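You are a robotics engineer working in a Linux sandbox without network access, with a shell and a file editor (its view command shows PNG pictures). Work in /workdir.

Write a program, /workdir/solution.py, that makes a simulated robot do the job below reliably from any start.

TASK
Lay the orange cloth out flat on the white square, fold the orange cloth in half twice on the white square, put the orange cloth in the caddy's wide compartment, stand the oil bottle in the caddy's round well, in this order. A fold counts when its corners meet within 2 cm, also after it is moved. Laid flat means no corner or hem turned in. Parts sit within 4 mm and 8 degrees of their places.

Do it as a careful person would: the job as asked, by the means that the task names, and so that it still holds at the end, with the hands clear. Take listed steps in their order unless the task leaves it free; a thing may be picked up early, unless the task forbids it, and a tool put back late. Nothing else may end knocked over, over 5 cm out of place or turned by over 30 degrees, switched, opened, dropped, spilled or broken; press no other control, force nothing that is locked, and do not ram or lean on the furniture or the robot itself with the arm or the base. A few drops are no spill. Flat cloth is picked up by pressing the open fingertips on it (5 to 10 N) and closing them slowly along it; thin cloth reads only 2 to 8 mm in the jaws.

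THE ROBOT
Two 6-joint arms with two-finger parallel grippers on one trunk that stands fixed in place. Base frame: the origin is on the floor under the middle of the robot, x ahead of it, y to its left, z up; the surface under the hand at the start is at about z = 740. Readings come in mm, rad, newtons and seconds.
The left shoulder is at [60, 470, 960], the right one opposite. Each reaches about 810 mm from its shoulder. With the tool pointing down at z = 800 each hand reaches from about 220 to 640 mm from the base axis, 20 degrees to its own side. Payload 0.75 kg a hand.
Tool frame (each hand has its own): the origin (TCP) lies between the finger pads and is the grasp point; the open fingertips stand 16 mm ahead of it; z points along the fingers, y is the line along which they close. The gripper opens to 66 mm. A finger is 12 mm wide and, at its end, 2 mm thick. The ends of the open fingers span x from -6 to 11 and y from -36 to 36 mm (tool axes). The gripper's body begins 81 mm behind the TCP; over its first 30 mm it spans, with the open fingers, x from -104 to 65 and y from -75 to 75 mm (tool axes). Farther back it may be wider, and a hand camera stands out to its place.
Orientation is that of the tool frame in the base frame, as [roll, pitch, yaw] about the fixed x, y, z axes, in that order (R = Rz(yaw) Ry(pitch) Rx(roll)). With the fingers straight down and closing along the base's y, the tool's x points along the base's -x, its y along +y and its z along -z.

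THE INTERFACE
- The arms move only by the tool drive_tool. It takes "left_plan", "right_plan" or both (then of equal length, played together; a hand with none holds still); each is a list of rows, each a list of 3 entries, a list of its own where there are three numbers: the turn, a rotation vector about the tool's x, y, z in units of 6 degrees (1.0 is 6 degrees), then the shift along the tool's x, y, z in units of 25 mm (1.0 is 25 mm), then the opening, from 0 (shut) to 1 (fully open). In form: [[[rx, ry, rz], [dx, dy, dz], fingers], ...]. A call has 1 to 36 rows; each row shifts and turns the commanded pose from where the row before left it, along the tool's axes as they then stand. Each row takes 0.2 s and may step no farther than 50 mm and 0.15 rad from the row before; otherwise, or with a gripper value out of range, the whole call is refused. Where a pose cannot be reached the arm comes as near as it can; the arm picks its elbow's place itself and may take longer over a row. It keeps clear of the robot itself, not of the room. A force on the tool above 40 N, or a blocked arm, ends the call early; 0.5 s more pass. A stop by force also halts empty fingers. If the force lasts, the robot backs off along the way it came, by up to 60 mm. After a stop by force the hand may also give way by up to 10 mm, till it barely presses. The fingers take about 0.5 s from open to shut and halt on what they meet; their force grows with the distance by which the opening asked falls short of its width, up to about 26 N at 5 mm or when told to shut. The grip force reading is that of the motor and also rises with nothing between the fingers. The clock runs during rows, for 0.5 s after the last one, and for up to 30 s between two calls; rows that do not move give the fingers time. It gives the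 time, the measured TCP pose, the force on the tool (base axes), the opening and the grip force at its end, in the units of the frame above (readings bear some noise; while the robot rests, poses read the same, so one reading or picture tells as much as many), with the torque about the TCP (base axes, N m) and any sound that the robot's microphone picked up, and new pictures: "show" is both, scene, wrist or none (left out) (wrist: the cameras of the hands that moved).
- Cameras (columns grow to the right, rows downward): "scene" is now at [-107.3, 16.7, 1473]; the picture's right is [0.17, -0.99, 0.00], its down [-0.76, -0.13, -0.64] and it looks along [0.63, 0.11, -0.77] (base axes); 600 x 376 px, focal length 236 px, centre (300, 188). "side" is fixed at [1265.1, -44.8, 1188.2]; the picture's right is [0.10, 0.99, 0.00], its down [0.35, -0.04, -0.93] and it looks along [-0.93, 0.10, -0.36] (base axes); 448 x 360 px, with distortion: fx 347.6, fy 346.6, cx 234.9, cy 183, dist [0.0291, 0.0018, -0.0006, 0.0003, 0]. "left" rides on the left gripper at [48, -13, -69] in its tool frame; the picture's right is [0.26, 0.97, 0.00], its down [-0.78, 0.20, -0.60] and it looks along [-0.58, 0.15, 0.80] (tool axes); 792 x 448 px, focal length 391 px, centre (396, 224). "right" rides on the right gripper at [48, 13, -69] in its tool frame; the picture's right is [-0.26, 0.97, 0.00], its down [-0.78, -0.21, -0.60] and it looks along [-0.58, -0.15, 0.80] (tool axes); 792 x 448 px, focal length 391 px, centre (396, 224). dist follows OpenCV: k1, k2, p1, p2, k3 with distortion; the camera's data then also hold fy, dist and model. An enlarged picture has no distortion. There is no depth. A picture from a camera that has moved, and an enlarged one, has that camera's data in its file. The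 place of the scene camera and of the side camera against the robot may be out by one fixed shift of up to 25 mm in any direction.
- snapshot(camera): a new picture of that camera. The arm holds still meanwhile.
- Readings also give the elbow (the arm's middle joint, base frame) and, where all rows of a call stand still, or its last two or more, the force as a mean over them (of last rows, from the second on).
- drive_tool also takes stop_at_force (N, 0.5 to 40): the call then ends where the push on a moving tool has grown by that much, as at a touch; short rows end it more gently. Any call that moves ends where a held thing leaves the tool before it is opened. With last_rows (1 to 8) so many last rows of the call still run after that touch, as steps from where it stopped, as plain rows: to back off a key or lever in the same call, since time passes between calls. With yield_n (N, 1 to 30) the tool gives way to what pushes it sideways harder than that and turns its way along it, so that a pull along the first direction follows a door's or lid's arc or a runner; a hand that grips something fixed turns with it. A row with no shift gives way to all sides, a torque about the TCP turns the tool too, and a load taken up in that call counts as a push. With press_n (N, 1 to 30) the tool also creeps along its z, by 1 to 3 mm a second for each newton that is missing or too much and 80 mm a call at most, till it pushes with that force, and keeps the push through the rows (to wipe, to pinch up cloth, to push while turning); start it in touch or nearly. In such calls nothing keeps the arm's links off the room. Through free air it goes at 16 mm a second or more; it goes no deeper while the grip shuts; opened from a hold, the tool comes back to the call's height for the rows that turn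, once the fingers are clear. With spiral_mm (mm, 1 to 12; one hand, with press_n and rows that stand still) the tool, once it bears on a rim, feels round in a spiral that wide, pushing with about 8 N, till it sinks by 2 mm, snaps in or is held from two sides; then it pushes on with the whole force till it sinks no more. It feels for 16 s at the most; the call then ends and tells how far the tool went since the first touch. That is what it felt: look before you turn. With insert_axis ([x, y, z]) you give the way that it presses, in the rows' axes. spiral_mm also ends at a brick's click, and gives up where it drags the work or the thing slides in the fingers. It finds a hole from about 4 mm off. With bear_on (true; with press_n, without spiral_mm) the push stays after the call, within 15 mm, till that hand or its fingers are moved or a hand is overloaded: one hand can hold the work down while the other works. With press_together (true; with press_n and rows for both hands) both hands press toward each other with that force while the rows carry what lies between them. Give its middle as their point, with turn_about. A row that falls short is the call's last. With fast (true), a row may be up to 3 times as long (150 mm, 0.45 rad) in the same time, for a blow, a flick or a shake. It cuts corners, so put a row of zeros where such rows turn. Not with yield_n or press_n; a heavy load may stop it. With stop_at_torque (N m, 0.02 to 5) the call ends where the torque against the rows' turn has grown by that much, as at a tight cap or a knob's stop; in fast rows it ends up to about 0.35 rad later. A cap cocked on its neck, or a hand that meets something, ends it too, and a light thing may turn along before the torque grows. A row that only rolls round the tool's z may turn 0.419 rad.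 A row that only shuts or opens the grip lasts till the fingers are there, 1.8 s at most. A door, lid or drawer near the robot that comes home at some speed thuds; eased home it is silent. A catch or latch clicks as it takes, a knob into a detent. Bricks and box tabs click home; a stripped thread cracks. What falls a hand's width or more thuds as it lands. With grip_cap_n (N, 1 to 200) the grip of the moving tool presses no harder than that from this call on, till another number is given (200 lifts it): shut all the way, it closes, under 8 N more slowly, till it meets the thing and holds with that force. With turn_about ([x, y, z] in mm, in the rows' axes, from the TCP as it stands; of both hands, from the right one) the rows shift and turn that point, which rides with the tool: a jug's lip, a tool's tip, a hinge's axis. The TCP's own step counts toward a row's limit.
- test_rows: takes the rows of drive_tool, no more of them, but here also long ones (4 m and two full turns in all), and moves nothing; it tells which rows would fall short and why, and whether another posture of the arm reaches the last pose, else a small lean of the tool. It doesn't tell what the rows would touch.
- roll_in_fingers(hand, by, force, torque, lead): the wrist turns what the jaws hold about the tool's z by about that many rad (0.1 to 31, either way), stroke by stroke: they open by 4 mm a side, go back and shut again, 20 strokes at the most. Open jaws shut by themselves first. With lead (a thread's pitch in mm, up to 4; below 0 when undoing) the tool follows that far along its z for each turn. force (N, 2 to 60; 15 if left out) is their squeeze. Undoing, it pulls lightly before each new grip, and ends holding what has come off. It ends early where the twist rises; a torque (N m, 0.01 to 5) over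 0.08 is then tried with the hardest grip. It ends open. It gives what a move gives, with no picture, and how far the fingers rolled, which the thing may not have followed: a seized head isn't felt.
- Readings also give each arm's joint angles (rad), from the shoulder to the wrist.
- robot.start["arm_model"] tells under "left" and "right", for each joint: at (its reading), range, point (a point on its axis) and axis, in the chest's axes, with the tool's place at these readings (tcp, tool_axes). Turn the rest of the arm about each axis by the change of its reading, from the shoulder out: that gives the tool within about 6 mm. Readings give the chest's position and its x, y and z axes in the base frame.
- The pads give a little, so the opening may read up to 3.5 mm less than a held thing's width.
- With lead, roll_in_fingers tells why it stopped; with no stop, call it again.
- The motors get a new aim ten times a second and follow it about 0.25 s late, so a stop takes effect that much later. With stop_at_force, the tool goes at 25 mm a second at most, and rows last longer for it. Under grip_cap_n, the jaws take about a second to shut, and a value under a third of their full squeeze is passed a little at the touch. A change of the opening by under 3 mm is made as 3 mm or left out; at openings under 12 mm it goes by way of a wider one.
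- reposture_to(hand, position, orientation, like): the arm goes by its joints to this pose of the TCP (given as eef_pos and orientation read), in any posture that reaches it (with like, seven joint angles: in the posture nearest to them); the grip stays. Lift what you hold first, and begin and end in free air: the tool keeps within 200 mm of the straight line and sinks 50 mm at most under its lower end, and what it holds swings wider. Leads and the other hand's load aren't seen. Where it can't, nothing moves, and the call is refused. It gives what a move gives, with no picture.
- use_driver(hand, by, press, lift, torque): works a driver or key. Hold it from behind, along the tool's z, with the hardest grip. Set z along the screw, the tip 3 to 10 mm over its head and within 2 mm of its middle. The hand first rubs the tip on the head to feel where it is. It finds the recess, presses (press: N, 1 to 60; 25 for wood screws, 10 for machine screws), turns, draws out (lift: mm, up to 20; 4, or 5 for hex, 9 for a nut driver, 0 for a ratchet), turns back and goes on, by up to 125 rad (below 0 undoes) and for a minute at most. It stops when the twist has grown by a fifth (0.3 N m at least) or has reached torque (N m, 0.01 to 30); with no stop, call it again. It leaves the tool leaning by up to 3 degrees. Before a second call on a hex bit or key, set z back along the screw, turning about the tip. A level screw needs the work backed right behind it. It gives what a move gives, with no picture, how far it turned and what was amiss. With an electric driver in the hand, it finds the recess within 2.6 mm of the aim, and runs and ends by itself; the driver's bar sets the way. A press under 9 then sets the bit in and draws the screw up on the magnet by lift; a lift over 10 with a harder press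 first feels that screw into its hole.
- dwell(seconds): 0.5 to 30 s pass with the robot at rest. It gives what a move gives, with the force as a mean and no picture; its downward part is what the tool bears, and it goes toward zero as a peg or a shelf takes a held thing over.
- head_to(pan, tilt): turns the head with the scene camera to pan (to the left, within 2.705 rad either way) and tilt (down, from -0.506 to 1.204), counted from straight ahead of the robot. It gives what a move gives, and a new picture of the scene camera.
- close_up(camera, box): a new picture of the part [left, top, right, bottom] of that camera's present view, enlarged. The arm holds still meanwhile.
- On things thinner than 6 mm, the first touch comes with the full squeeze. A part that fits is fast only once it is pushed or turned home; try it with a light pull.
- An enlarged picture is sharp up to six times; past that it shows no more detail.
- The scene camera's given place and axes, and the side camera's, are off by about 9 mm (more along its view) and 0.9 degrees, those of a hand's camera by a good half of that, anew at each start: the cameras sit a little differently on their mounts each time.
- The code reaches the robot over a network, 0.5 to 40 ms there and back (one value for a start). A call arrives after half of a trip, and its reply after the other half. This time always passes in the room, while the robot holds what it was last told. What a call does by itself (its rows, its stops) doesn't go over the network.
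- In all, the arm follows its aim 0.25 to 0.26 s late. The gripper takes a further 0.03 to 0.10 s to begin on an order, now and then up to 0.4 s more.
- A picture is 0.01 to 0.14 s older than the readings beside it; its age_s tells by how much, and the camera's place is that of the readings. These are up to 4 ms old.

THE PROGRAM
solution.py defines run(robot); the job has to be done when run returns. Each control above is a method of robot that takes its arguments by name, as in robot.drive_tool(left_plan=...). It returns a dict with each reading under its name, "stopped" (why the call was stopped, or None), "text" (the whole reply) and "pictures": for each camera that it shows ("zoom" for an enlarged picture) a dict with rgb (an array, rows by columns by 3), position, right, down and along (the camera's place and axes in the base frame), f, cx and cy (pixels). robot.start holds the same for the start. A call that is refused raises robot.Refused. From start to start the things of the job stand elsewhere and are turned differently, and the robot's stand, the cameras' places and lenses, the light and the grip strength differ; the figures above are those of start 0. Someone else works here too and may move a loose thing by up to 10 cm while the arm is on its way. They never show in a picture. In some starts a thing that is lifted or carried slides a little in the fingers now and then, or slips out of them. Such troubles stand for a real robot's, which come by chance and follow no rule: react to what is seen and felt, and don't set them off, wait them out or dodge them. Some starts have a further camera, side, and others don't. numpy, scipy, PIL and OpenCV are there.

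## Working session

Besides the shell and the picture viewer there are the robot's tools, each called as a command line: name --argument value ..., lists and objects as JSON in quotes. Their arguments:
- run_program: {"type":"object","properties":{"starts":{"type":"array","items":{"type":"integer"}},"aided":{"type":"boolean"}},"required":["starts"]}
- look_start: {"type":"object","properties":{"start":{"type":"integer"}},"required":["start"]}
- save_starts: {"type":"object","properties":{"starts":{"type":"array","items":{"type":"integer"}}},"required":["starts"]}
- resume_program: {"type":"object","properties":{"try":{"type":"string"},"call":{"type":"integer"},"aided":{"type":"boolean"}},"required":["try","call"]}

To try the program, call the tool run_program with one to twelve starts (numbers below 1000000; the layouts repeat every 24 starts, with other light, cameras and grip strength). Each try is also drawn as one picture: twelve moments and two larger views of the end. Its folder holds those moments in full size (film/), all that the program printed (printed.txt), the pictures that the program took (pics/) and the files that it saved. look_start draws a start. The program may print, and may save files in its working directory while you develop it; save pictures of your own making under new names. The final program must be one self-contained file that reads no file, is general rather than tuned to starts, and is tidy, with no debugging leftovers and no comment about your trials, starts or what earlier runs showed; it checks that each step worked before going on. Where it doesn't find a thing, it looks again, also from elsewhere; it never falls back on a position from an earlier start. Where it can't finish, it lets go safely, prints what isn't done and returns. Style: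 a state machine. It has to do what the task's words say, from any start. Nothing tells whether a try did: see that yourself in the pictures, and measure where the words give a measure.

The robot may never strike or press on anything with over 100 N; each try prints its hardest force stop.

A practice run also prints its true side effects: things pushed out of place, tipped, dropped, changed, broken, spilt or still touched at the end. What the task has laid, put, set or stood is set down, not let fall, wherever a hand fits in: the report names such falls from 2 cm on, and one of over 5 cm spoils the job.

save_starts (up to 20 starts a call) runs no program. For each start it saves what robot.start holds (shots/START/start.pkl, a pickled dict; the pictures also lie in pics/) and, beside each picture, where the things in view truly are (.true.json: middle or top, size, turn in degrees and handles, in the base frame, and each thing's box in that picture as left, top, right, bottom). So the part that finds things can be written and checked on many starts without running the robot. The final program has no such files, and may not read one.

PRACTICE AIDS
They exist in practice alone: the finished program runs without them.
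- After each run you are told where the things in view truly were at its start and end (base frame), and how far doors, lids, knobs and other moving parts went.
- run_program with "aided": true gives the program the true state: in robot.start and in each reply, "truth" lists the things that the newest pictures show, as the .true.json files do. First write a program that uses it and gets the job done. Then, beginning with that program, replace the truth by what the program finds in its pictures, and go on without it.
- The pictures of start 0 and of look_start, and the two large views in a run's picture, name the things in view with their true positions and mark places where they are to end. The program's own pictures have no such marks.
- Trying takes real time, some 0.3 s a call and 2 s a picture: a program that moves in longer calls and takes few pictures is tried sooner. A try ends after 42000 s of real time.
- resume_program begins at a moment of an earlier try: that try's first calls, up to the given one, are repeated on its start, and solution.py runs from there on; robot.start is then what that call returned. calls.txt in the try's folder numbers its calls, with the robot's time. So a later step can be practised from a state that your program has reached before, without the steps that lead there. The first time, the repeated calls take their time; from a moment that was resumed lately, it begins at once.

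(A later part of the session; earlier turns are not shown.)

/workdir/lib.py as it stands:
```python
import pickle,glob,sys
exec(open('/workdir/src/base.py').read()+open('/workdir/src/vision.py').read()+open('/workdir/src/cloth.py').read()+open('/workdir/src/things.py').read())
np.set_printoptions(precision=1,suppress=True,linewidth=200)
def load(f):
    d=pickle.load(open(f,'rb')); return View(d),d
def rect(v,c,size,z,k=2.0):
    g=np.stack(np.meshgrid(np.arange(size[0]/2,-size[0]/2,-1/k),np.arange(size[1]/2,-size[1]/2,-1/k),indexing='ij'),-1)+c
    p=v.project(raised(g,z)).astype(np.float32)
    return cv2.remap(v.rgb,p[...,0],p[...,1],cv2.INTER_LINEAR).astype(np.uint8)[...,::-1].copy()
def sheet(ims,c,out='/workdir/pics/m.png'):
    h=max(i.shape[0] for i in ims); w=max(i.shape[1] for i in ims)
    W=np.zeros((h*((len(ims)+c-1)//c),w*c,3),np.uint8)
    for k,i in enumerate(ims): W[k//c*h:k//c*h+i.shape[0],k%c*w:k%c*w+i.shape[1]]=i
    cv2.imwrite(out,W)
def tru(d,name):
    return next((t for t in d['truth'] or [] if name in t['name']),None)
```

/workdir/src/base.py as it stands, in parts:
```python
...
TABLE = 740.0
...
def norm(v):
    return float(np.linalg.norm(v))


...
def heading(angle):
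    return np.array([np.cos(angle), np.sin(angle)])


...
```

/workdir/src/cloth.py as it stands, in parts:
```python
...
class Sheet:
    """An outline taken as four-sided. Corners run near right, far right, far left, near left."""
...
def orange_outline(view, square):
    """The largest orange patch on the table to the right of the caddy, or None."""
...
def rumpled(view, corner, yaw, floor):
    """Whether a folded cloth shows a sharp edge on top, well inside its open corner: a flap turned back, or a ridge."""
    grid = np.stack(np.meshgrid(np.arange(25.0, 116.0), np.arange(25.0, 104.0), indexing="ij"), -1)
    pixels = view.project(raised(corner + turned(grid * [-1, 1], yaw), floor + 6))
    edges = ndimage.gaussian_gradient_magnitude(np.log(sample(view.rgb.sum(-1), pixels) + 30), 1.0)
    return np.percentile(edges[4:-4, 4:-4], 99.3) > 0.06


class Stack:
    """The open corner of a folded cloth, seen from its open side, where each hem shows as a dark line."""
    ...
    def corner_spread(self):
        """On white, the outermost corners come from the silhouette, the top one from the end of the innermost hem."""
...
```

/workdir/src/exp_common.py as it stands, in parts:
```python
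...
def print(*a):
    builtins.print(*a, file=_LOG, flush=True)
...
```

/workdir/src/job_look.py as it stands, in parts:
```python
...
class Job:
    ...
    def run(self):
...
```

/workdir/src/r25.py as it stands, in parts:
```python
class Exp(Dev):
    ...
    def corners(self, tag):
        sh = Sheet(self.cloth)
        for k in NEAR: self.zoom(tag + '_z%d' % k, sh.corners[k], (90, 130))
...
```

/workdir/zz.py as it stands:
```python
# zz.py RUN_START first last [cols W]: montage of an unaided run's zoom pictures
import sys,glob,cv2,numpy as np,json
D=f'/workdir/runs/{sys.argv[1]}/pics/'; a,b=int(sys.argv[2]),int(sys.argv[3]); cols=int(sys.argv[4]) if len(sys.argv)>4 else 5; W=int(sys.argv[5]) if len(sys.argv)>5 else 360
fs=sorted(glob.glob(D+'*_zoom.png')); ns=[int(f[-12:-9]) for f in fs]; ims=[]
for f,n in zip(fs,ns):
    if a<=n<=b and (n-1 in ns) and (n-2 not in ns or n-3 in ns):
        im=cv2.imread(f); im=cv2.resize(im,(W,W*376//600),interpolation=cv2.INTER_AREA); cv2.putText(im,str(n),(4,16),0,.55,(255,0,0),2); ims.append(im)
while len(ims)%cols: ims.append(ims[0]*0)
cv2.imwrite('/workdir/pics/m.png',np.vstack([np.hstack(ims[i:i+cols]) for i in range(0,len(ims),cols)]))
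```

View /workdir/pics/m7.png

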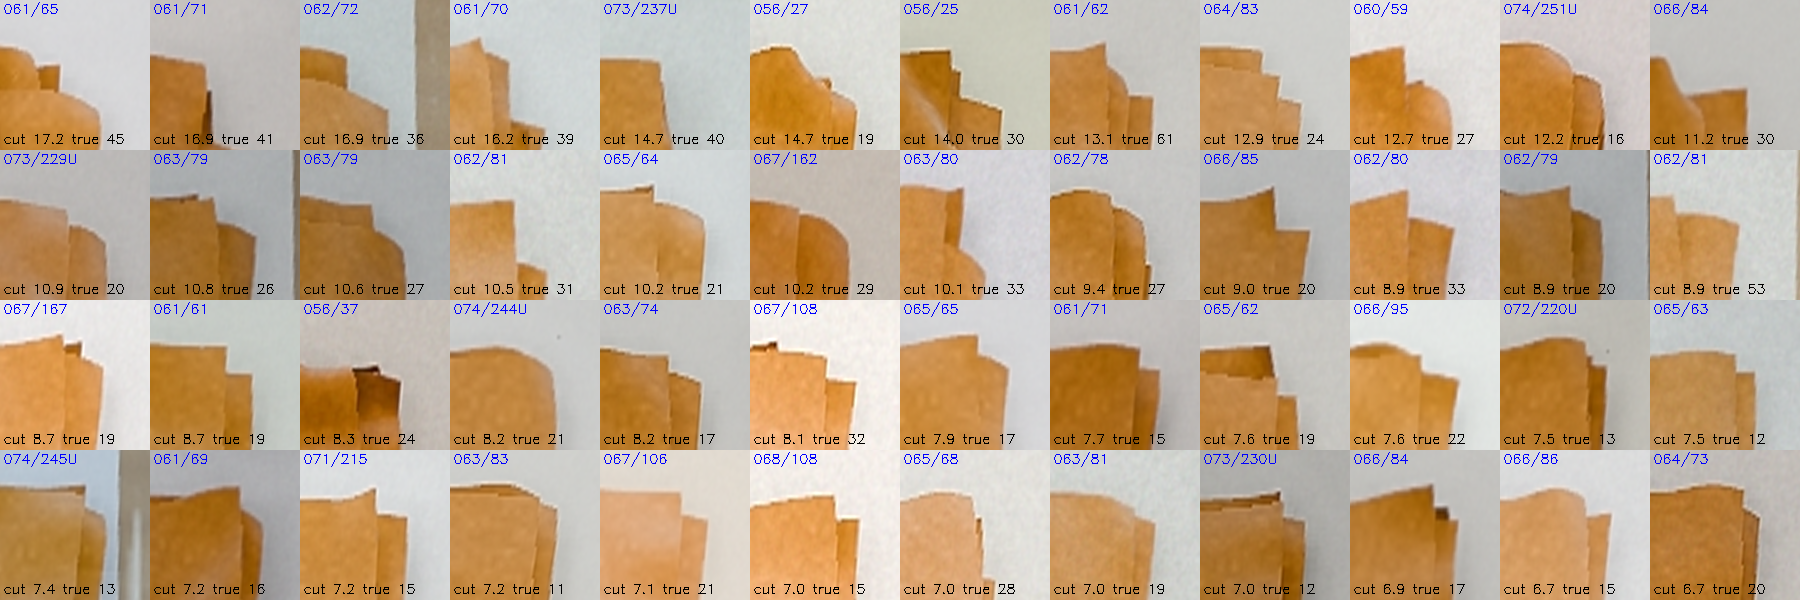

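```bash
cd /workdir && cat > an132.py <<'E'
from lib import *
SQ={}
for ks,S in (((0,7),(450,60)),((1,3,6,14,17,19,22),(500,10)),((2,9,16,20),(550,60)),((4,),(450,10)),((5,),(500,110)),((8,15,21),(400,10)),((10,12,18,23),(600,10)),((11,),(500,-90)),((13,),(550,10))):
    for k in ks: SQ[k]=np.array(S,float)
R=[]
for f in sorted(glob.glob('runs/0[67]*_start*/v*_corner_w0.pkl')):
    n=int(f.split('/v')[1].split('_')[0]); D=f.split('/v')[0]; s=int(D.split('start')[1])
    q=[x for x in sorted(glob.glob(D+'/v*_check_quarter.pkl')) if int(x.split('/v')[1].split('_')[0])<n]
    h=[x for x in sorted(glob.glob(D+'/v*_check_half.pkl')) if int(x.split('/v')[1].split('_')[0])<n]
    if not q or not h: continue
    w,dw=load(f); v,d=load(q[-1]); vh,dh=load(h[-1])
    if w.position[2]>900: continue
    sh=Sheet(orange_outline(v,SQ[s%24])); low=Sheet(orange_outline(vh,SQ[s%24])).corners[1]
    C=np.array(dw['truth']['own_corners'],float); sp=np.linalg.norm(C[:,None]-C[None],axis=-1).max()
    jut=max((low-sh.corners[1])@heading(sh.yaw+np.pi/2),0.)
    seen=max(Stack(w,sh.corners[1],sh.yaw,TABLE).corner_spread(),np.hypot(1.5*jut,7))
    R.append((f[5:8]+'/%d'%s,sp,seen,sh.cuts[1],rumpled(v,sh.corners[1],sh.yaw,TABLE),jut))
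R.sort(key=lambda r:-r[1])
for r in R: print('%-8s true %5.1f seen %5.1f cut %5.1f %s jut %.0f'%(r[0],r[1],r[2],r[3],'RUMPLED' if r[4] else '',r[5]))
A=np.array([r[1:5] for r in R],float)
for k in (0,2.0,2.3,2.5):
    rej=(np.maximum(A[:,1],k*A[:,2])>=18.5)|(A[:,3]>0)
    print(k,'bad passed',((A[:,0]>20)&~rej).sum(),'of',(A[:,0]>20).sum(),'good(<=17) rejected',((A[:,0]<=17)&rej).sum(),'of',(A[:,0]<=17).sum())
E
python3 an132.py
```

```text
062/83   true  62.4 seen  19.7 cut   5.4  jut 11
062/83   true  61.9 seen  16.3 cut   5.9  jut 10
062/83   true  61.9 seen  20.4 cut   5.7  jut 10
062/83   true  61.7 seen  20.2 cut   5.8  jut 10
061/62   true  61.1 seen  29.5 cut  13.1  jut 0
062/81   true  52.8 seen  28.5 cut   8.9  jut 0
061/65   true  45.5 seen  48.9 cut  17.2 RUMPLED jut 13
061/71   true  41.2 seen  36.1 cut  16.9  jut 1
061/70   true  39.4 seen  42.3 cut  16.2  jut 5
062/72   true  36.1 seen  35.1 cut  16.9  jut 23
062/80   true  33.1 seen  33.3 cut   8.9  jut 0
063/80   true  32.7 seen  31.5 cut  10.1 RUMPLED jut 20
065/60   true  32.3 seen  28.9 cut   6.7  jut 4
067/108  true  32.2 seen  32.2 cut   8.1  jut 21
071/107  true  32.1 seen  14.0 cut   2.4 RUMPLED jut 4
063/73   true  30.8 seen   9.8 cut   1.4  jut 5
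062/81   true  30.6 seen  29.6 cut  10.5  jut 2
066/84   true  29.8 seen  26.8 cut  11.2  jut 2
067/162  true  29.1 seen  33.0 cut  10.2 RUMPLED jut 21
067/156  true  28.9 seen  37.6 cut   4.2  jut 21
066/86   true  28.5 seen  27.8 cut   1.3  jut 3
061/66   true  28.2 seen  32.2 cut   2.7 RUMPLED jut 0
062/82   true  27.8 seen  26.0 cut   2.6 RUMPLED jut 0
061/68   true  27.6 seen  49.6 cut   5.8  jut 4
065/68   true  27.6 seen  28.4 cut   7.0  jut 0
063/79   true  27.5 seen  19.0 cut  10.6  jut 6
062/78   true  27.1 seen  31.9 cut   9.4  jut 0
065/66   true  26.1 seen  22.0 cut   1.6  jut 0
071/109  true  26.0 seen  25.9 cut   2.8 RUMPLED jut 0
061/63   true  25.8 seen   7.2 cut   1.1  jut 0
063/79   true  25.8 seen  26.5 cut  10.8  jut 15
061/64   true  25.1 seen  26.9 cut   2.7  jut 0
061/60   true  25.1 seen  14.8 cut   3.1  jut 0
067/143  true  24.5 seen  27.1 cut   0.7  jut 6
067/154  true  24.5 seen  18.1 cut   2.5  jut 11
071/131  true  24.4 seen  16.7 cut   6.1  jut 0
064/83   true  24.2 seen  24.8 cut  12.9  jut 16
067/132  true  24.0 seen  23.9 cut   3.2 RUMPLED jut 12
066/90   true  23.9 seen  28.5 cut   3.2  jut 0
066/90   true  23.9 seen  27.3 cut   6.6 RUMPLED jut 0
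064/83   true  23.6 seen  22.3 cut  13.0  jut 14
064/83   true  23.6 seen  23.0 cut  13.0  jut 15
067/138  true  23.2 seen  19.6 cut   2.7  jut 12
064/83   true  22.8 seen  23.2 cut  12.3  jut 15
063/78   true  22.7 seen  11.6 cut   4.1  jut 0
065/69   true  22.4 seen   7.7 cut   0.3  jut 0
066/95   true  22.1 seen  20.3 cut   7.6  jut 4
065/64   true  21.5 seen  23.1 cut  10.2  jut 8
067/106  true  21.2 seen  25.2 cut   7.1  jut 16
064/82   true  21.2 seen  25.5 cut   5.7  jut 1
064/73   true  20.3 seen  22.1 cut   6.7  jut 14
064/82   true  20.2 seen  26.7 cut   4.5 RUMPLED jut 8
066/95   true  20.2 seen  27.5 cut   3.4  jut 0
064/73   true  20.2 seen  34.8 cut   6.0  jut 23
064/73   true  20.2 seen  35.1 cut   6.0  jut 23
064/73   true  20.1 seen  48.6 cut   6.1  jut 32
071/186  true  20.0 seen  20.4 cut   4.8  jut 0
065/65   true  20.0 seen   9.6 cut   4.9  jut 0
064/79   true  19.9 seen  10.1 cut   4.7  jut 3
062/79   true  19.7 seen  21.0 cut   8.9  jut 8
066/85   true  19.7 seen  22.9 cut   9.0  jut 5
067/114  true  19.7 seen  17.9 cut   2.5  jut 11
071/180  true  19.5 seen  18.5 cut   1.0  jut 0
061/61   true  19.5 seen  26.7 cut   8.7  jut 17
065/61   true  19.4 seen  22.5 cut   2.4  jut 6
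063/81   true  19.3 seen  21.7 cut   7.0  jut 14
063/81   true  19.3 seen  24.6 cut   7.8  jut 16
065/62   true  19.1 seen  28.7 cut   7.6  jut 6
071/202  true  18.9 seen  18.6 cut   0.7  jut 0
067/167  true  18.9 seen  24.6 cut   8.7  jut 9
062/74   true  18.8 seen  21.0 cut   4.1  jut 0
065/64   true  18.7 seen  15.9 cut   2.4  jut 8
071/178  true  18.5 seen  17.4 cut   5.5  jut 11
065/61   true  18.4 seen  13.2 cut   1.5  jut 0
063/80   true  18.1 seen  23.9 cut   4.4  jut 0
063/74   true  18.1 seen  16.7 cut   8.6  jut 4
064/80   true  18.1 seen  17.9 cut   5.2  jut 2
064/76   true  18.0 seen  20.9 cut   3.7  jut 13
064/80   true  17.9 seen  22.2 cut   5.8  jut 0
063/74   true  17.5 seen  17.0 cut   9.1  jut 5
071/133  true  17.3 seen  15.8 cut   6.7  jut 1
064/78   true  17.3 seen  15.1 cut   3.8  jut 0
066/92   true  17.3 seen  15.8 cut   0.8  jut 4
065/65   true  17.1 seen  20.3 cut   7.9  jut 5
061/62   true  17.1 seen   7.8 cut   2.4  jut 1
066/84   true  17.1 seen  23.5 cut   6.9  jut 0
063/74   true  16.9 seen  16.3 cut   8.2  jut 4
061/69   true  16.1 seen  18.0 cut   7.2  jut 2
061/70   true  16.1 seen  11.6 cut   3.2  jut 0
066/87   true  15.8 seen  18.4 cut   4.4  jut 2
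062/78   true  15.6 seen  22.7 cut   4.7  jut 0
071/215  true  15.4 seen  26.2 cut   7.2  jut 0
063/72   true  15.4 seen  22.0 cut   6.0  jut 4
061/71   true  14.9 seen  15.4 cut   7.7  jut 3
063/75   true  14.9 seen  19.4 cut   5.5  jut 4
066/86   true  14.9 seen  13.9 cut   6.7  jut 1
061/61   true  14.9 seen  12.0 cut   0.5  jut 0
064/81   true  14.9 seen  31.8 cut   3.2  jut 21
064/81   true  14.5 seen  25.2 cut   3.2  jut 16
064/81   true  14.5 seen  25.2 cut   3.2  jut 16
064/81   true  14.5 seen  31.0 cut   2.6  jut 20
061/69   true  14.4 seen   8.6 cut   2.4  jut 3
062/73   true  14.4 seen  15.5 cut   0.9  jut 8
063/82   true  14.4 seen  18.2 cut   5.3  jut 2
064/81   true  14.4 seen  18.6 cut   3.7  jut 11
064/81   true  14.3 seen  32.4 cut   3.4  jut 21
064/74   true  14.2 seen  17.7 cut   5.4  jut 11
064/74   true  14.2 seen  17.0 cut   5.4  jut 10
063/82   true  14.0 seen  18.3 cut   5.8  jut 0
063/82   true  14.0 seen  17.9 cut   6.5  jut 2
062/73   true  14.0 seen  16.1 cut   1.5  jut 10
063/82   true  13.8 seen  18.4 cut   5.4  jut 2
061/65   true  13.7 seen  14.1 cut   2.5  jut 0
064/74   true  13.7 seen  15.8 cut   5.6  jut 9
065/63   true  13.6 seen  11.1 cut   5.6  jut 2
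061/64   true  13.4 seen  14.3 cut   1.3  jut 0
064/74   true  13.4 seen  16.4 cut   5.4  jut 10
066/93   true  13.2 seen  15.3 cut   3.8  jut 0
061/62   true  13.2 seen   9.7 cut   4.8  jut 3
062/75   true  13.1 seen  11.0 cut   5.6  jut 6
062/75   true  13.0 seen  15.4 cut   5.8  jut 9
066/91   true  12.7 seen  15.6 cut   2.5  jut 0
066/94   true  12.6 seen  12.5 cut   1.7  jut 0
061/66   true  12.4 seen   9.5 cut   2.2  jut 0
061/67   true  12.4 seen  14.9 cut   4.2  jut 0
065/68   true  12.4 seen  14.4 cut   3.4  jut 0
066/94   true  12.3 seen  10.8 cut   5.7  jut 1
065/70   true  12.1 seen  12.7 cut   4.5  jut 0
065/67   true  11.9 seen  15.2 cut   4.4  jut 0
065/63   true  11.8 seen  11.8 cut   7.5  jut 2
063/76   true  11.4 seen  10.7 cut   2.8  jut 5
063/76   true  11.4 seen  15.0 cut   2.9  jut 9
064/75   true  11.2 seen   8.8 cut   1.6  jut 2
064/77   true  11.2 seen  16.4 cut   3.9  jut 0
064/77   true  11.2 seen  11.3 cut   3.7  jut 0
071/204  true  11.2 seen  11.7 cut   1.9  jut 0
063/83   true  10.9 seen  11.0 cut   7.2  jut 4
062/79   true  10.6 seen  10.1 cut   2.6  jut 3
071/210  true  10.6 seen  15.2 cut   6.4  jut 1
061/60   true  10.3 seen   8.3 cut   5.0  jut 0
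063/83   true  10.3 seen  11.3 cut   6.9  jut 3
065/70   true  10.2 seen  10.8 cut   1.6  jut 1
066/88   true   9.9 seen  12.8 cut   4.2  jut 0
062/77   true   9.7 seen  13.5 cut   4.0  jut 2
066/87   true   9.5 seen   8.5 cut   4.9  jut 0
061/67   true   9.4 seen  10.2 cut   2.7  jut 0
066/89   true   9.4 seen   8.1 cut   2.7  jut 0
063/77   true   8.1 seen  12.0 cut   2.6  jut 1
061/63   true   7.9 seen   9.1 cut   3.9  jut 0
064/72   true   7.3 seen   8.3 cut   1.5  jut 0
065/62   true   7.3 seen   7.8 cut   5.8  jut 0
065/71   true   7.1 seen  11.9 cut   6.7  jut 0
065/67   true   6.0 seen   9.4 cut   5.1  jut 0
0 bad passed 9 of 58 good(<=17) rejected 10 of 67
2.0 bad passed 9 of 58 good(<=17) rejected 10 of 67
2.3 bad passed 9 of 58 good(<=17) rejected 11 of 67
2.5 bad passed 9 of 58 good(<=17) rejected 13 of 67
```

```bash
cd /workdir && head -5 runs/074_start240/calls.txt | cut -c1-220; ls runs/074_start240/film; for s in $(seq 240 251); do echo "$s: $(cut -c1-400 runs/074_start$s/calls.txt | grep -i -c 'stop\|slip\|left the\|refus')"; done; cmp solution.py runs/074_start240/solution.py && echo "same file as tried"; python3 - <<'E'
import cv2,glob,numpy as np
ims=[]
for s in range(240,252):
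    im=cv2.imread(sorted(glob.glob(f'runs/074_start{s}/pics/*_zoom.png'))[-1]); im=cv2.resize(im,(480,301),interpolation=cv2.INTER_AREA); cv2.putText(im,str(s),(4,20),0,.7,(255,0,0),2); ims.append(im)
cv2.imwrite('pics/m8.png',np.vstack([np.hstack(ims[i:i+4]) for i in range(0,12,4)]))
E
```

```text
1 0.7 s reposture_to
2 1.5 s reposture_to
3 3.8 s drive_tool
4 4.9 s head_to
5 4.9 s close_up
00_0s.png
01_16s.png
02_30s.png
03_50s.png
04_73s.png
05_95s.png
06_110s.png
07_132s.png
08_160s.png
09_195s.png
10_219s.png
11_260s.png
240: 0
241: 0
242: 0
243: 0
244: 0
245: 0
246: 0
247: 0
248: 0
249: 0
250: 0
251: 0
same file as tried
```

View /workdir/pics/m8.png

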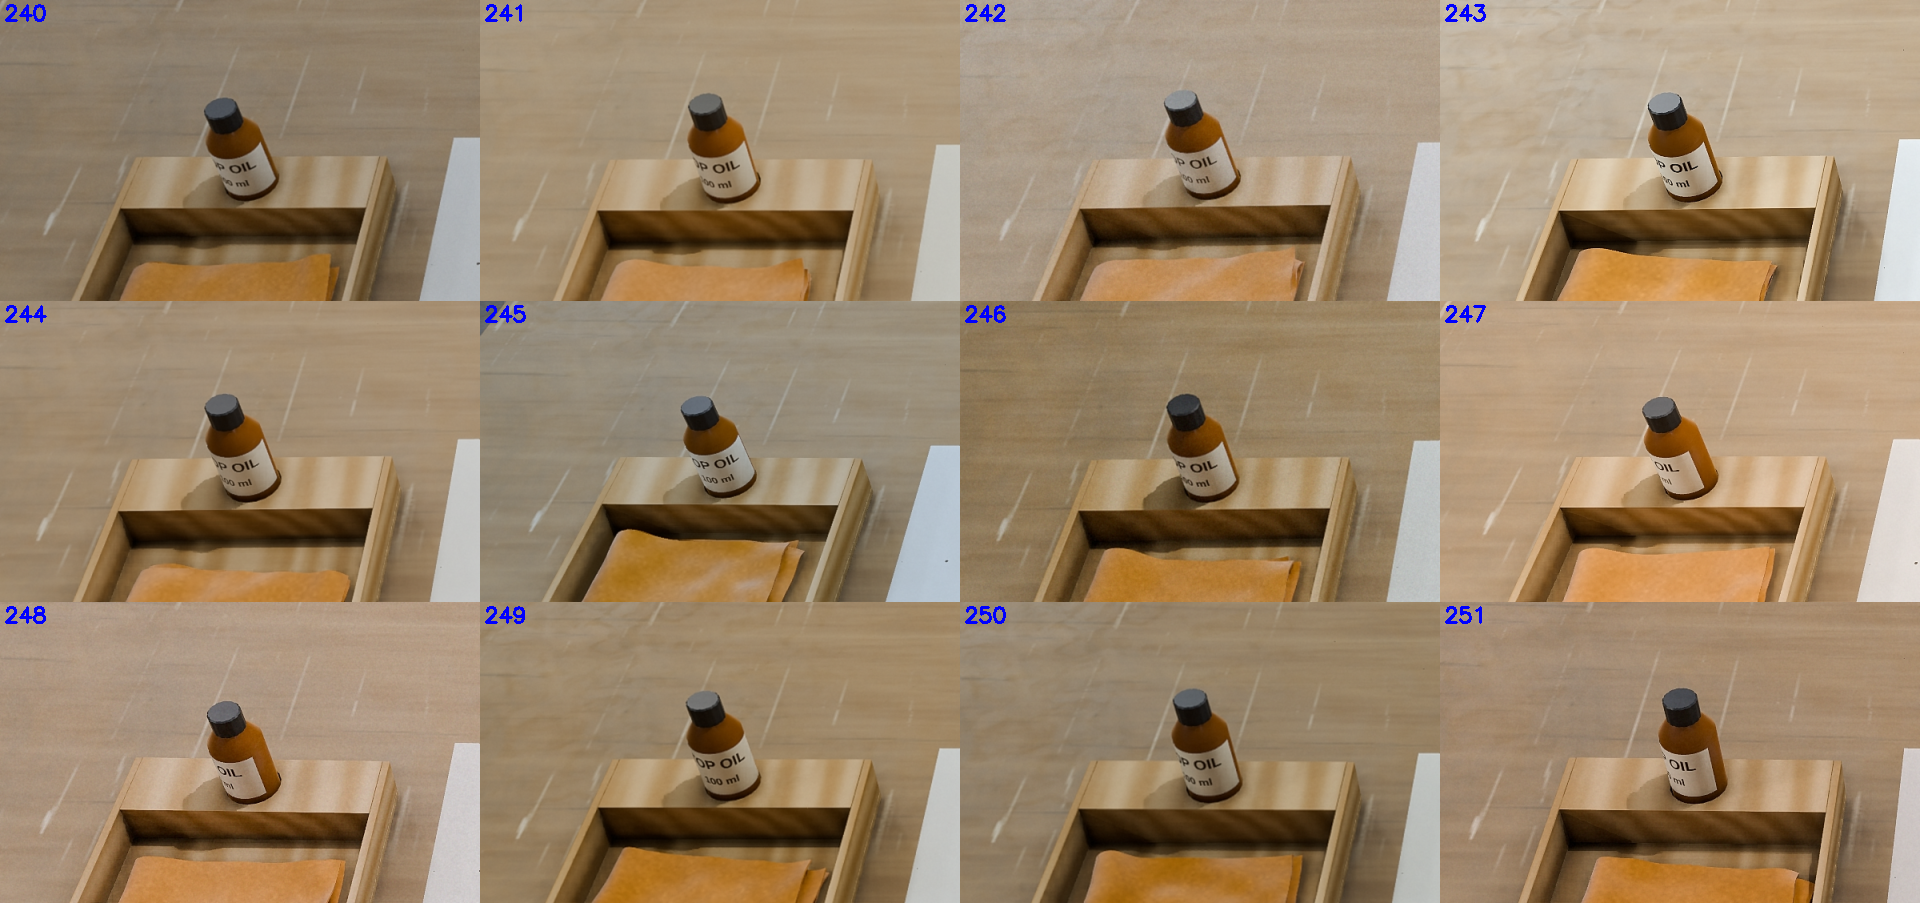

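```bash
cd /workdir && python3 - <<'E'
import subprocess,cv2,numpy as np
for name,group in (('a',(240,241,243,245,246,247,249,250)),('b',(242,251,244))):
    out=[]
    for s in group:
        subprocess.run(['python3','zz.py',f'074_start{s}','0','130' if s==244 else '600','12','165']); im=cv2.imread('pics/m.png'); cv2.putText(im,str(s),(40,60),0,.9,(0,0,255),2); out+= [im,np.full((5,im.shape[1],3),255,np.uint8)]
    cv2.imwrite(f'pics/m9{name}.png',np.vstack(out))
E
```

```text
(no output)
```

View /workdir/pics/m9a.png

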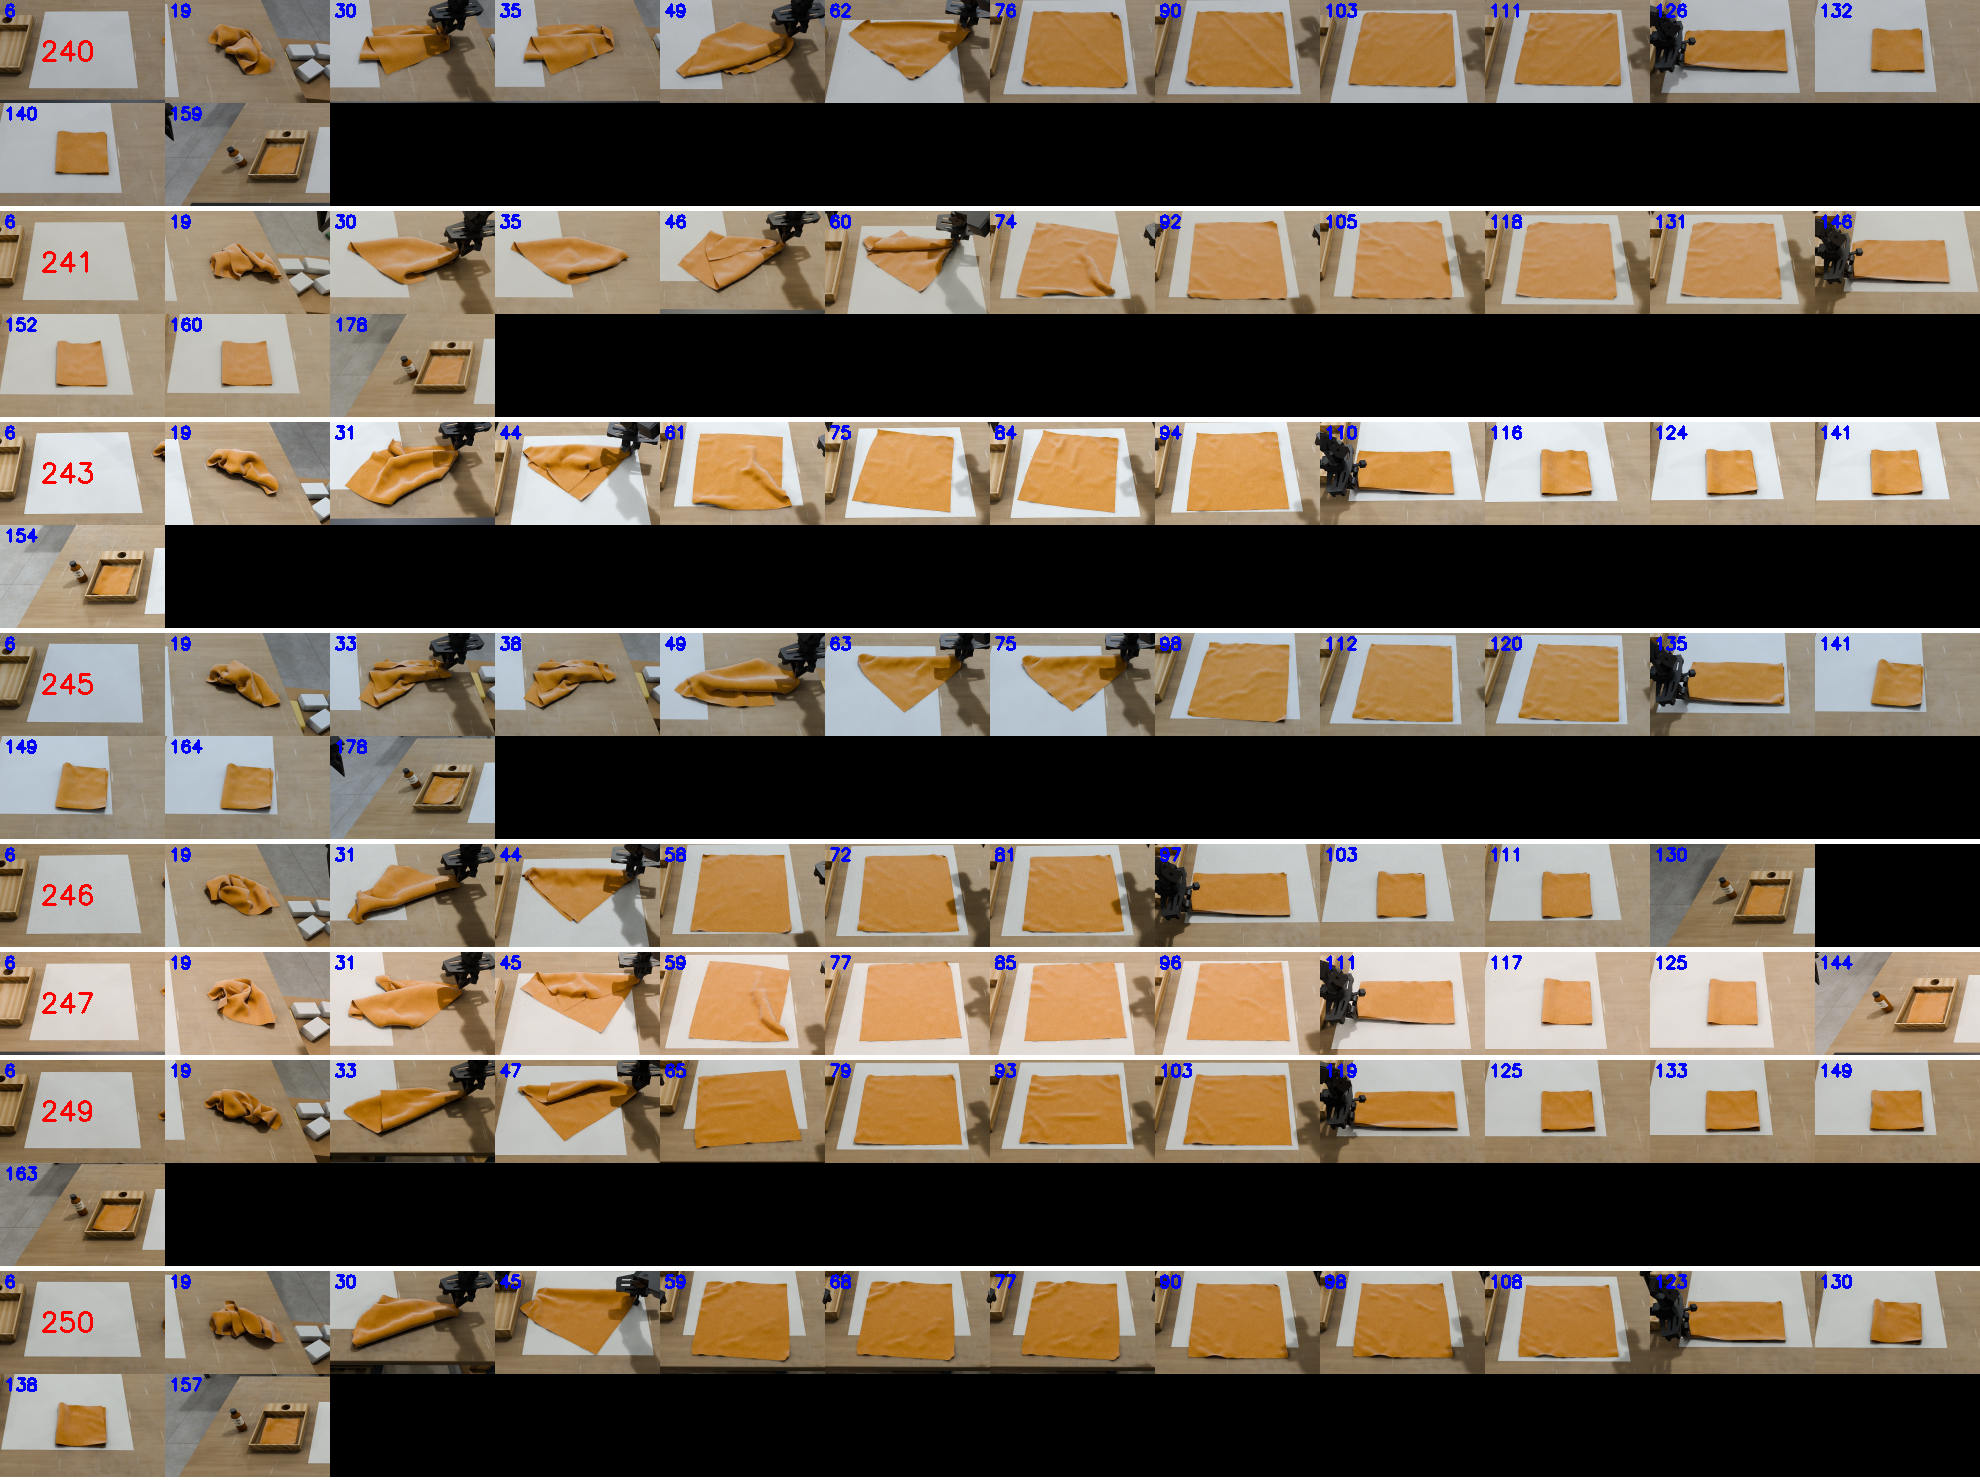

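View /workdir/pics/m9b.png

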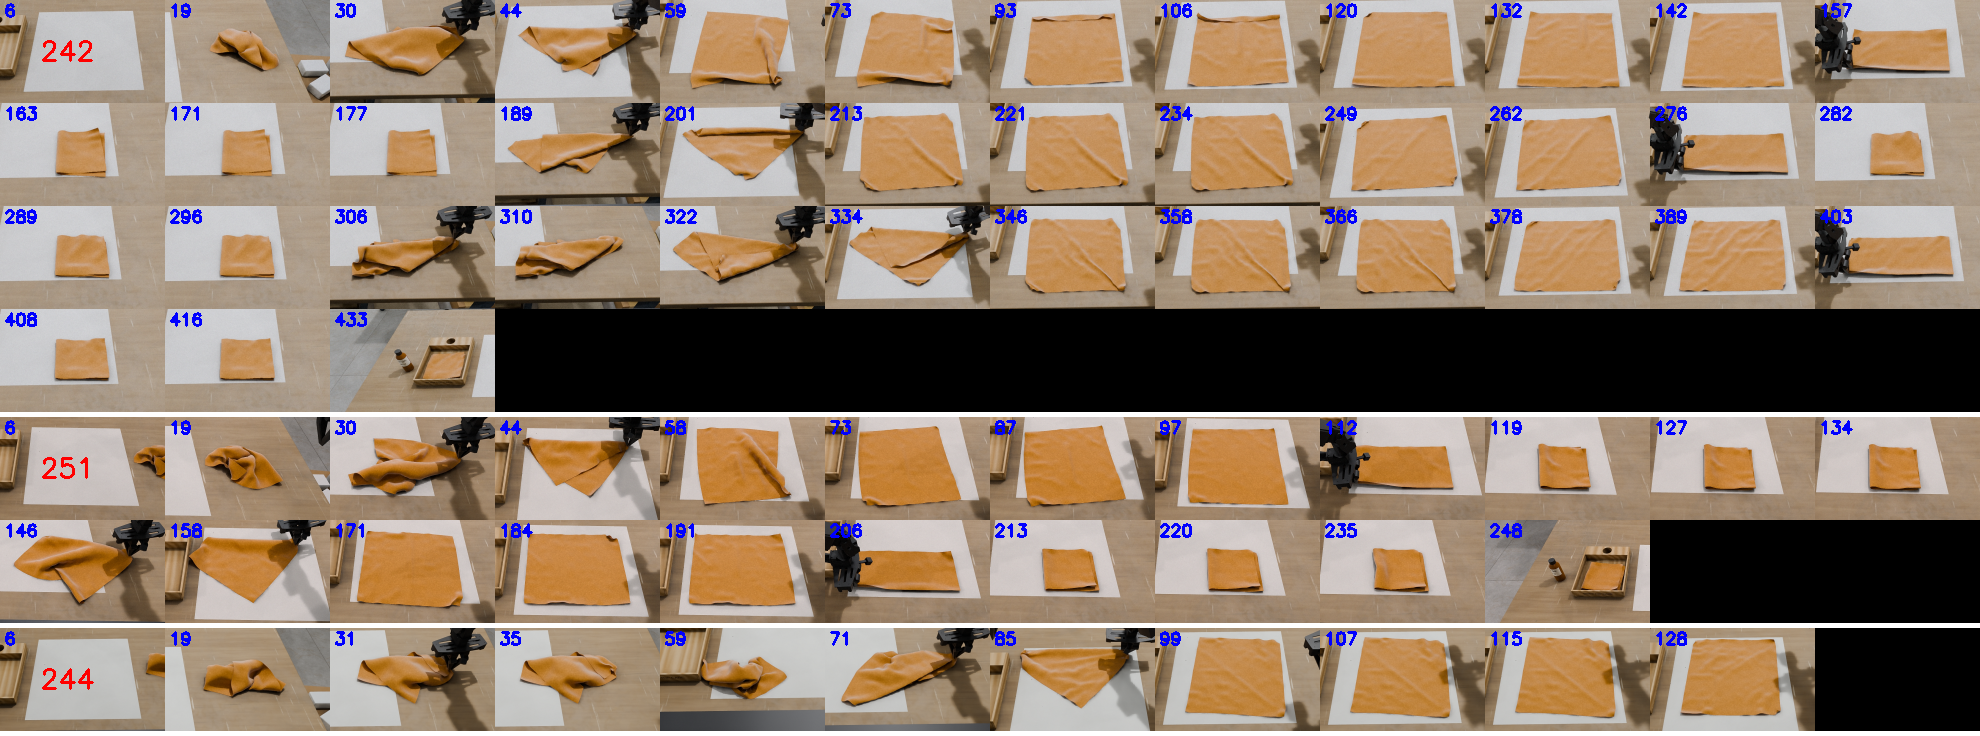

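```bash
cd /workdir && sed -n 28,62p runs/074_start244/calls.txt | tr '\n' ';'; ls runs/074_start244/film; grep -n -i "trial\|start [0-9]\|debug\|TODO\|open(\|pickle\|truth" solution.py
```

```text
28 40.2 s drive_tool;29 40.3 s close_up;30 40.4 s close_up;31 43.8 s drive_tool;32 45.0 s drive_tool;33 46.9 s drive_tool;34 48.3 s drive_tool;35 49.1 s reposture_to;36 49.8 s reposture_to;37 51.2 s drive_tool;38 52.8 s drive_tool;39 54.8 s drive_tool;40 55.9 s drive_tool;41 60.3 s drive_tool;42 61.1 s reposture_to;43 61.9 s reposture_to;44 63.0 s drive_tool;45 67.8 s drive_tool;46 69.7 s drive_tool;47 71.5 s drive_tool;48 71.5 s close_up;49 71.6 s close_up;50 75.2 s drive_tool;51 76.8 s drive_tool;52 78.8 s drive_tool;53 79.7 s drive_tool;54 80.6 s drive_tool;55 83.4 s drive_tool;56 88.2 s drive_tool;57 88.2 s close_up;58 88.3 s close_up;59 92.1 s drive_tool;60 93.3 s drive_tool;61 95.2 s drive_tool;62 96.2 s drive_tool;00_0s.png
01_23s.png
02_49s.png
03_75s.png
04_100s.png
05_131s.png
06_176s.png
07_222s.png
08_278s.png
09_346s.png
10_431s.png
11_516s.png
1529:        if final and not turned_in.any() and max(curl.values()) < slack ** 2 and self.lies_open(1.9):
1530:            if self.lies_open(slack) and self.lies_on_square():
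1544:    def lies_open(self, slack):
1767:        return self.lay_open(min(end + 375, self.farthest(745.0, self.flat_place()[1])), end)
1773:        return self.lay_open(max(end - 375, nearest), end)
1775:    def lay_open(self, start, end):
```

View /workdir/runs/074_start244/film.png

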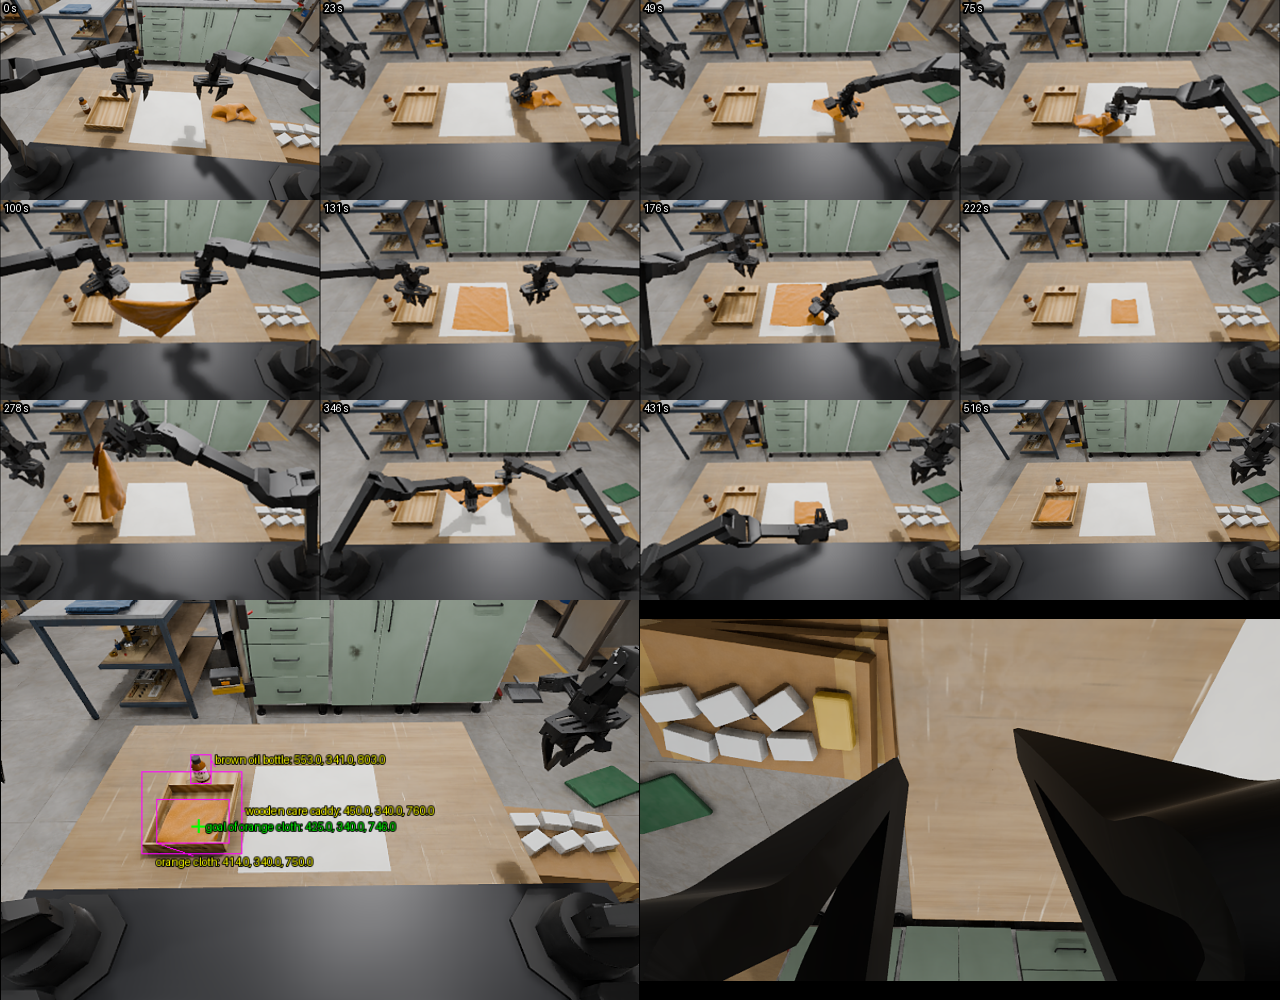

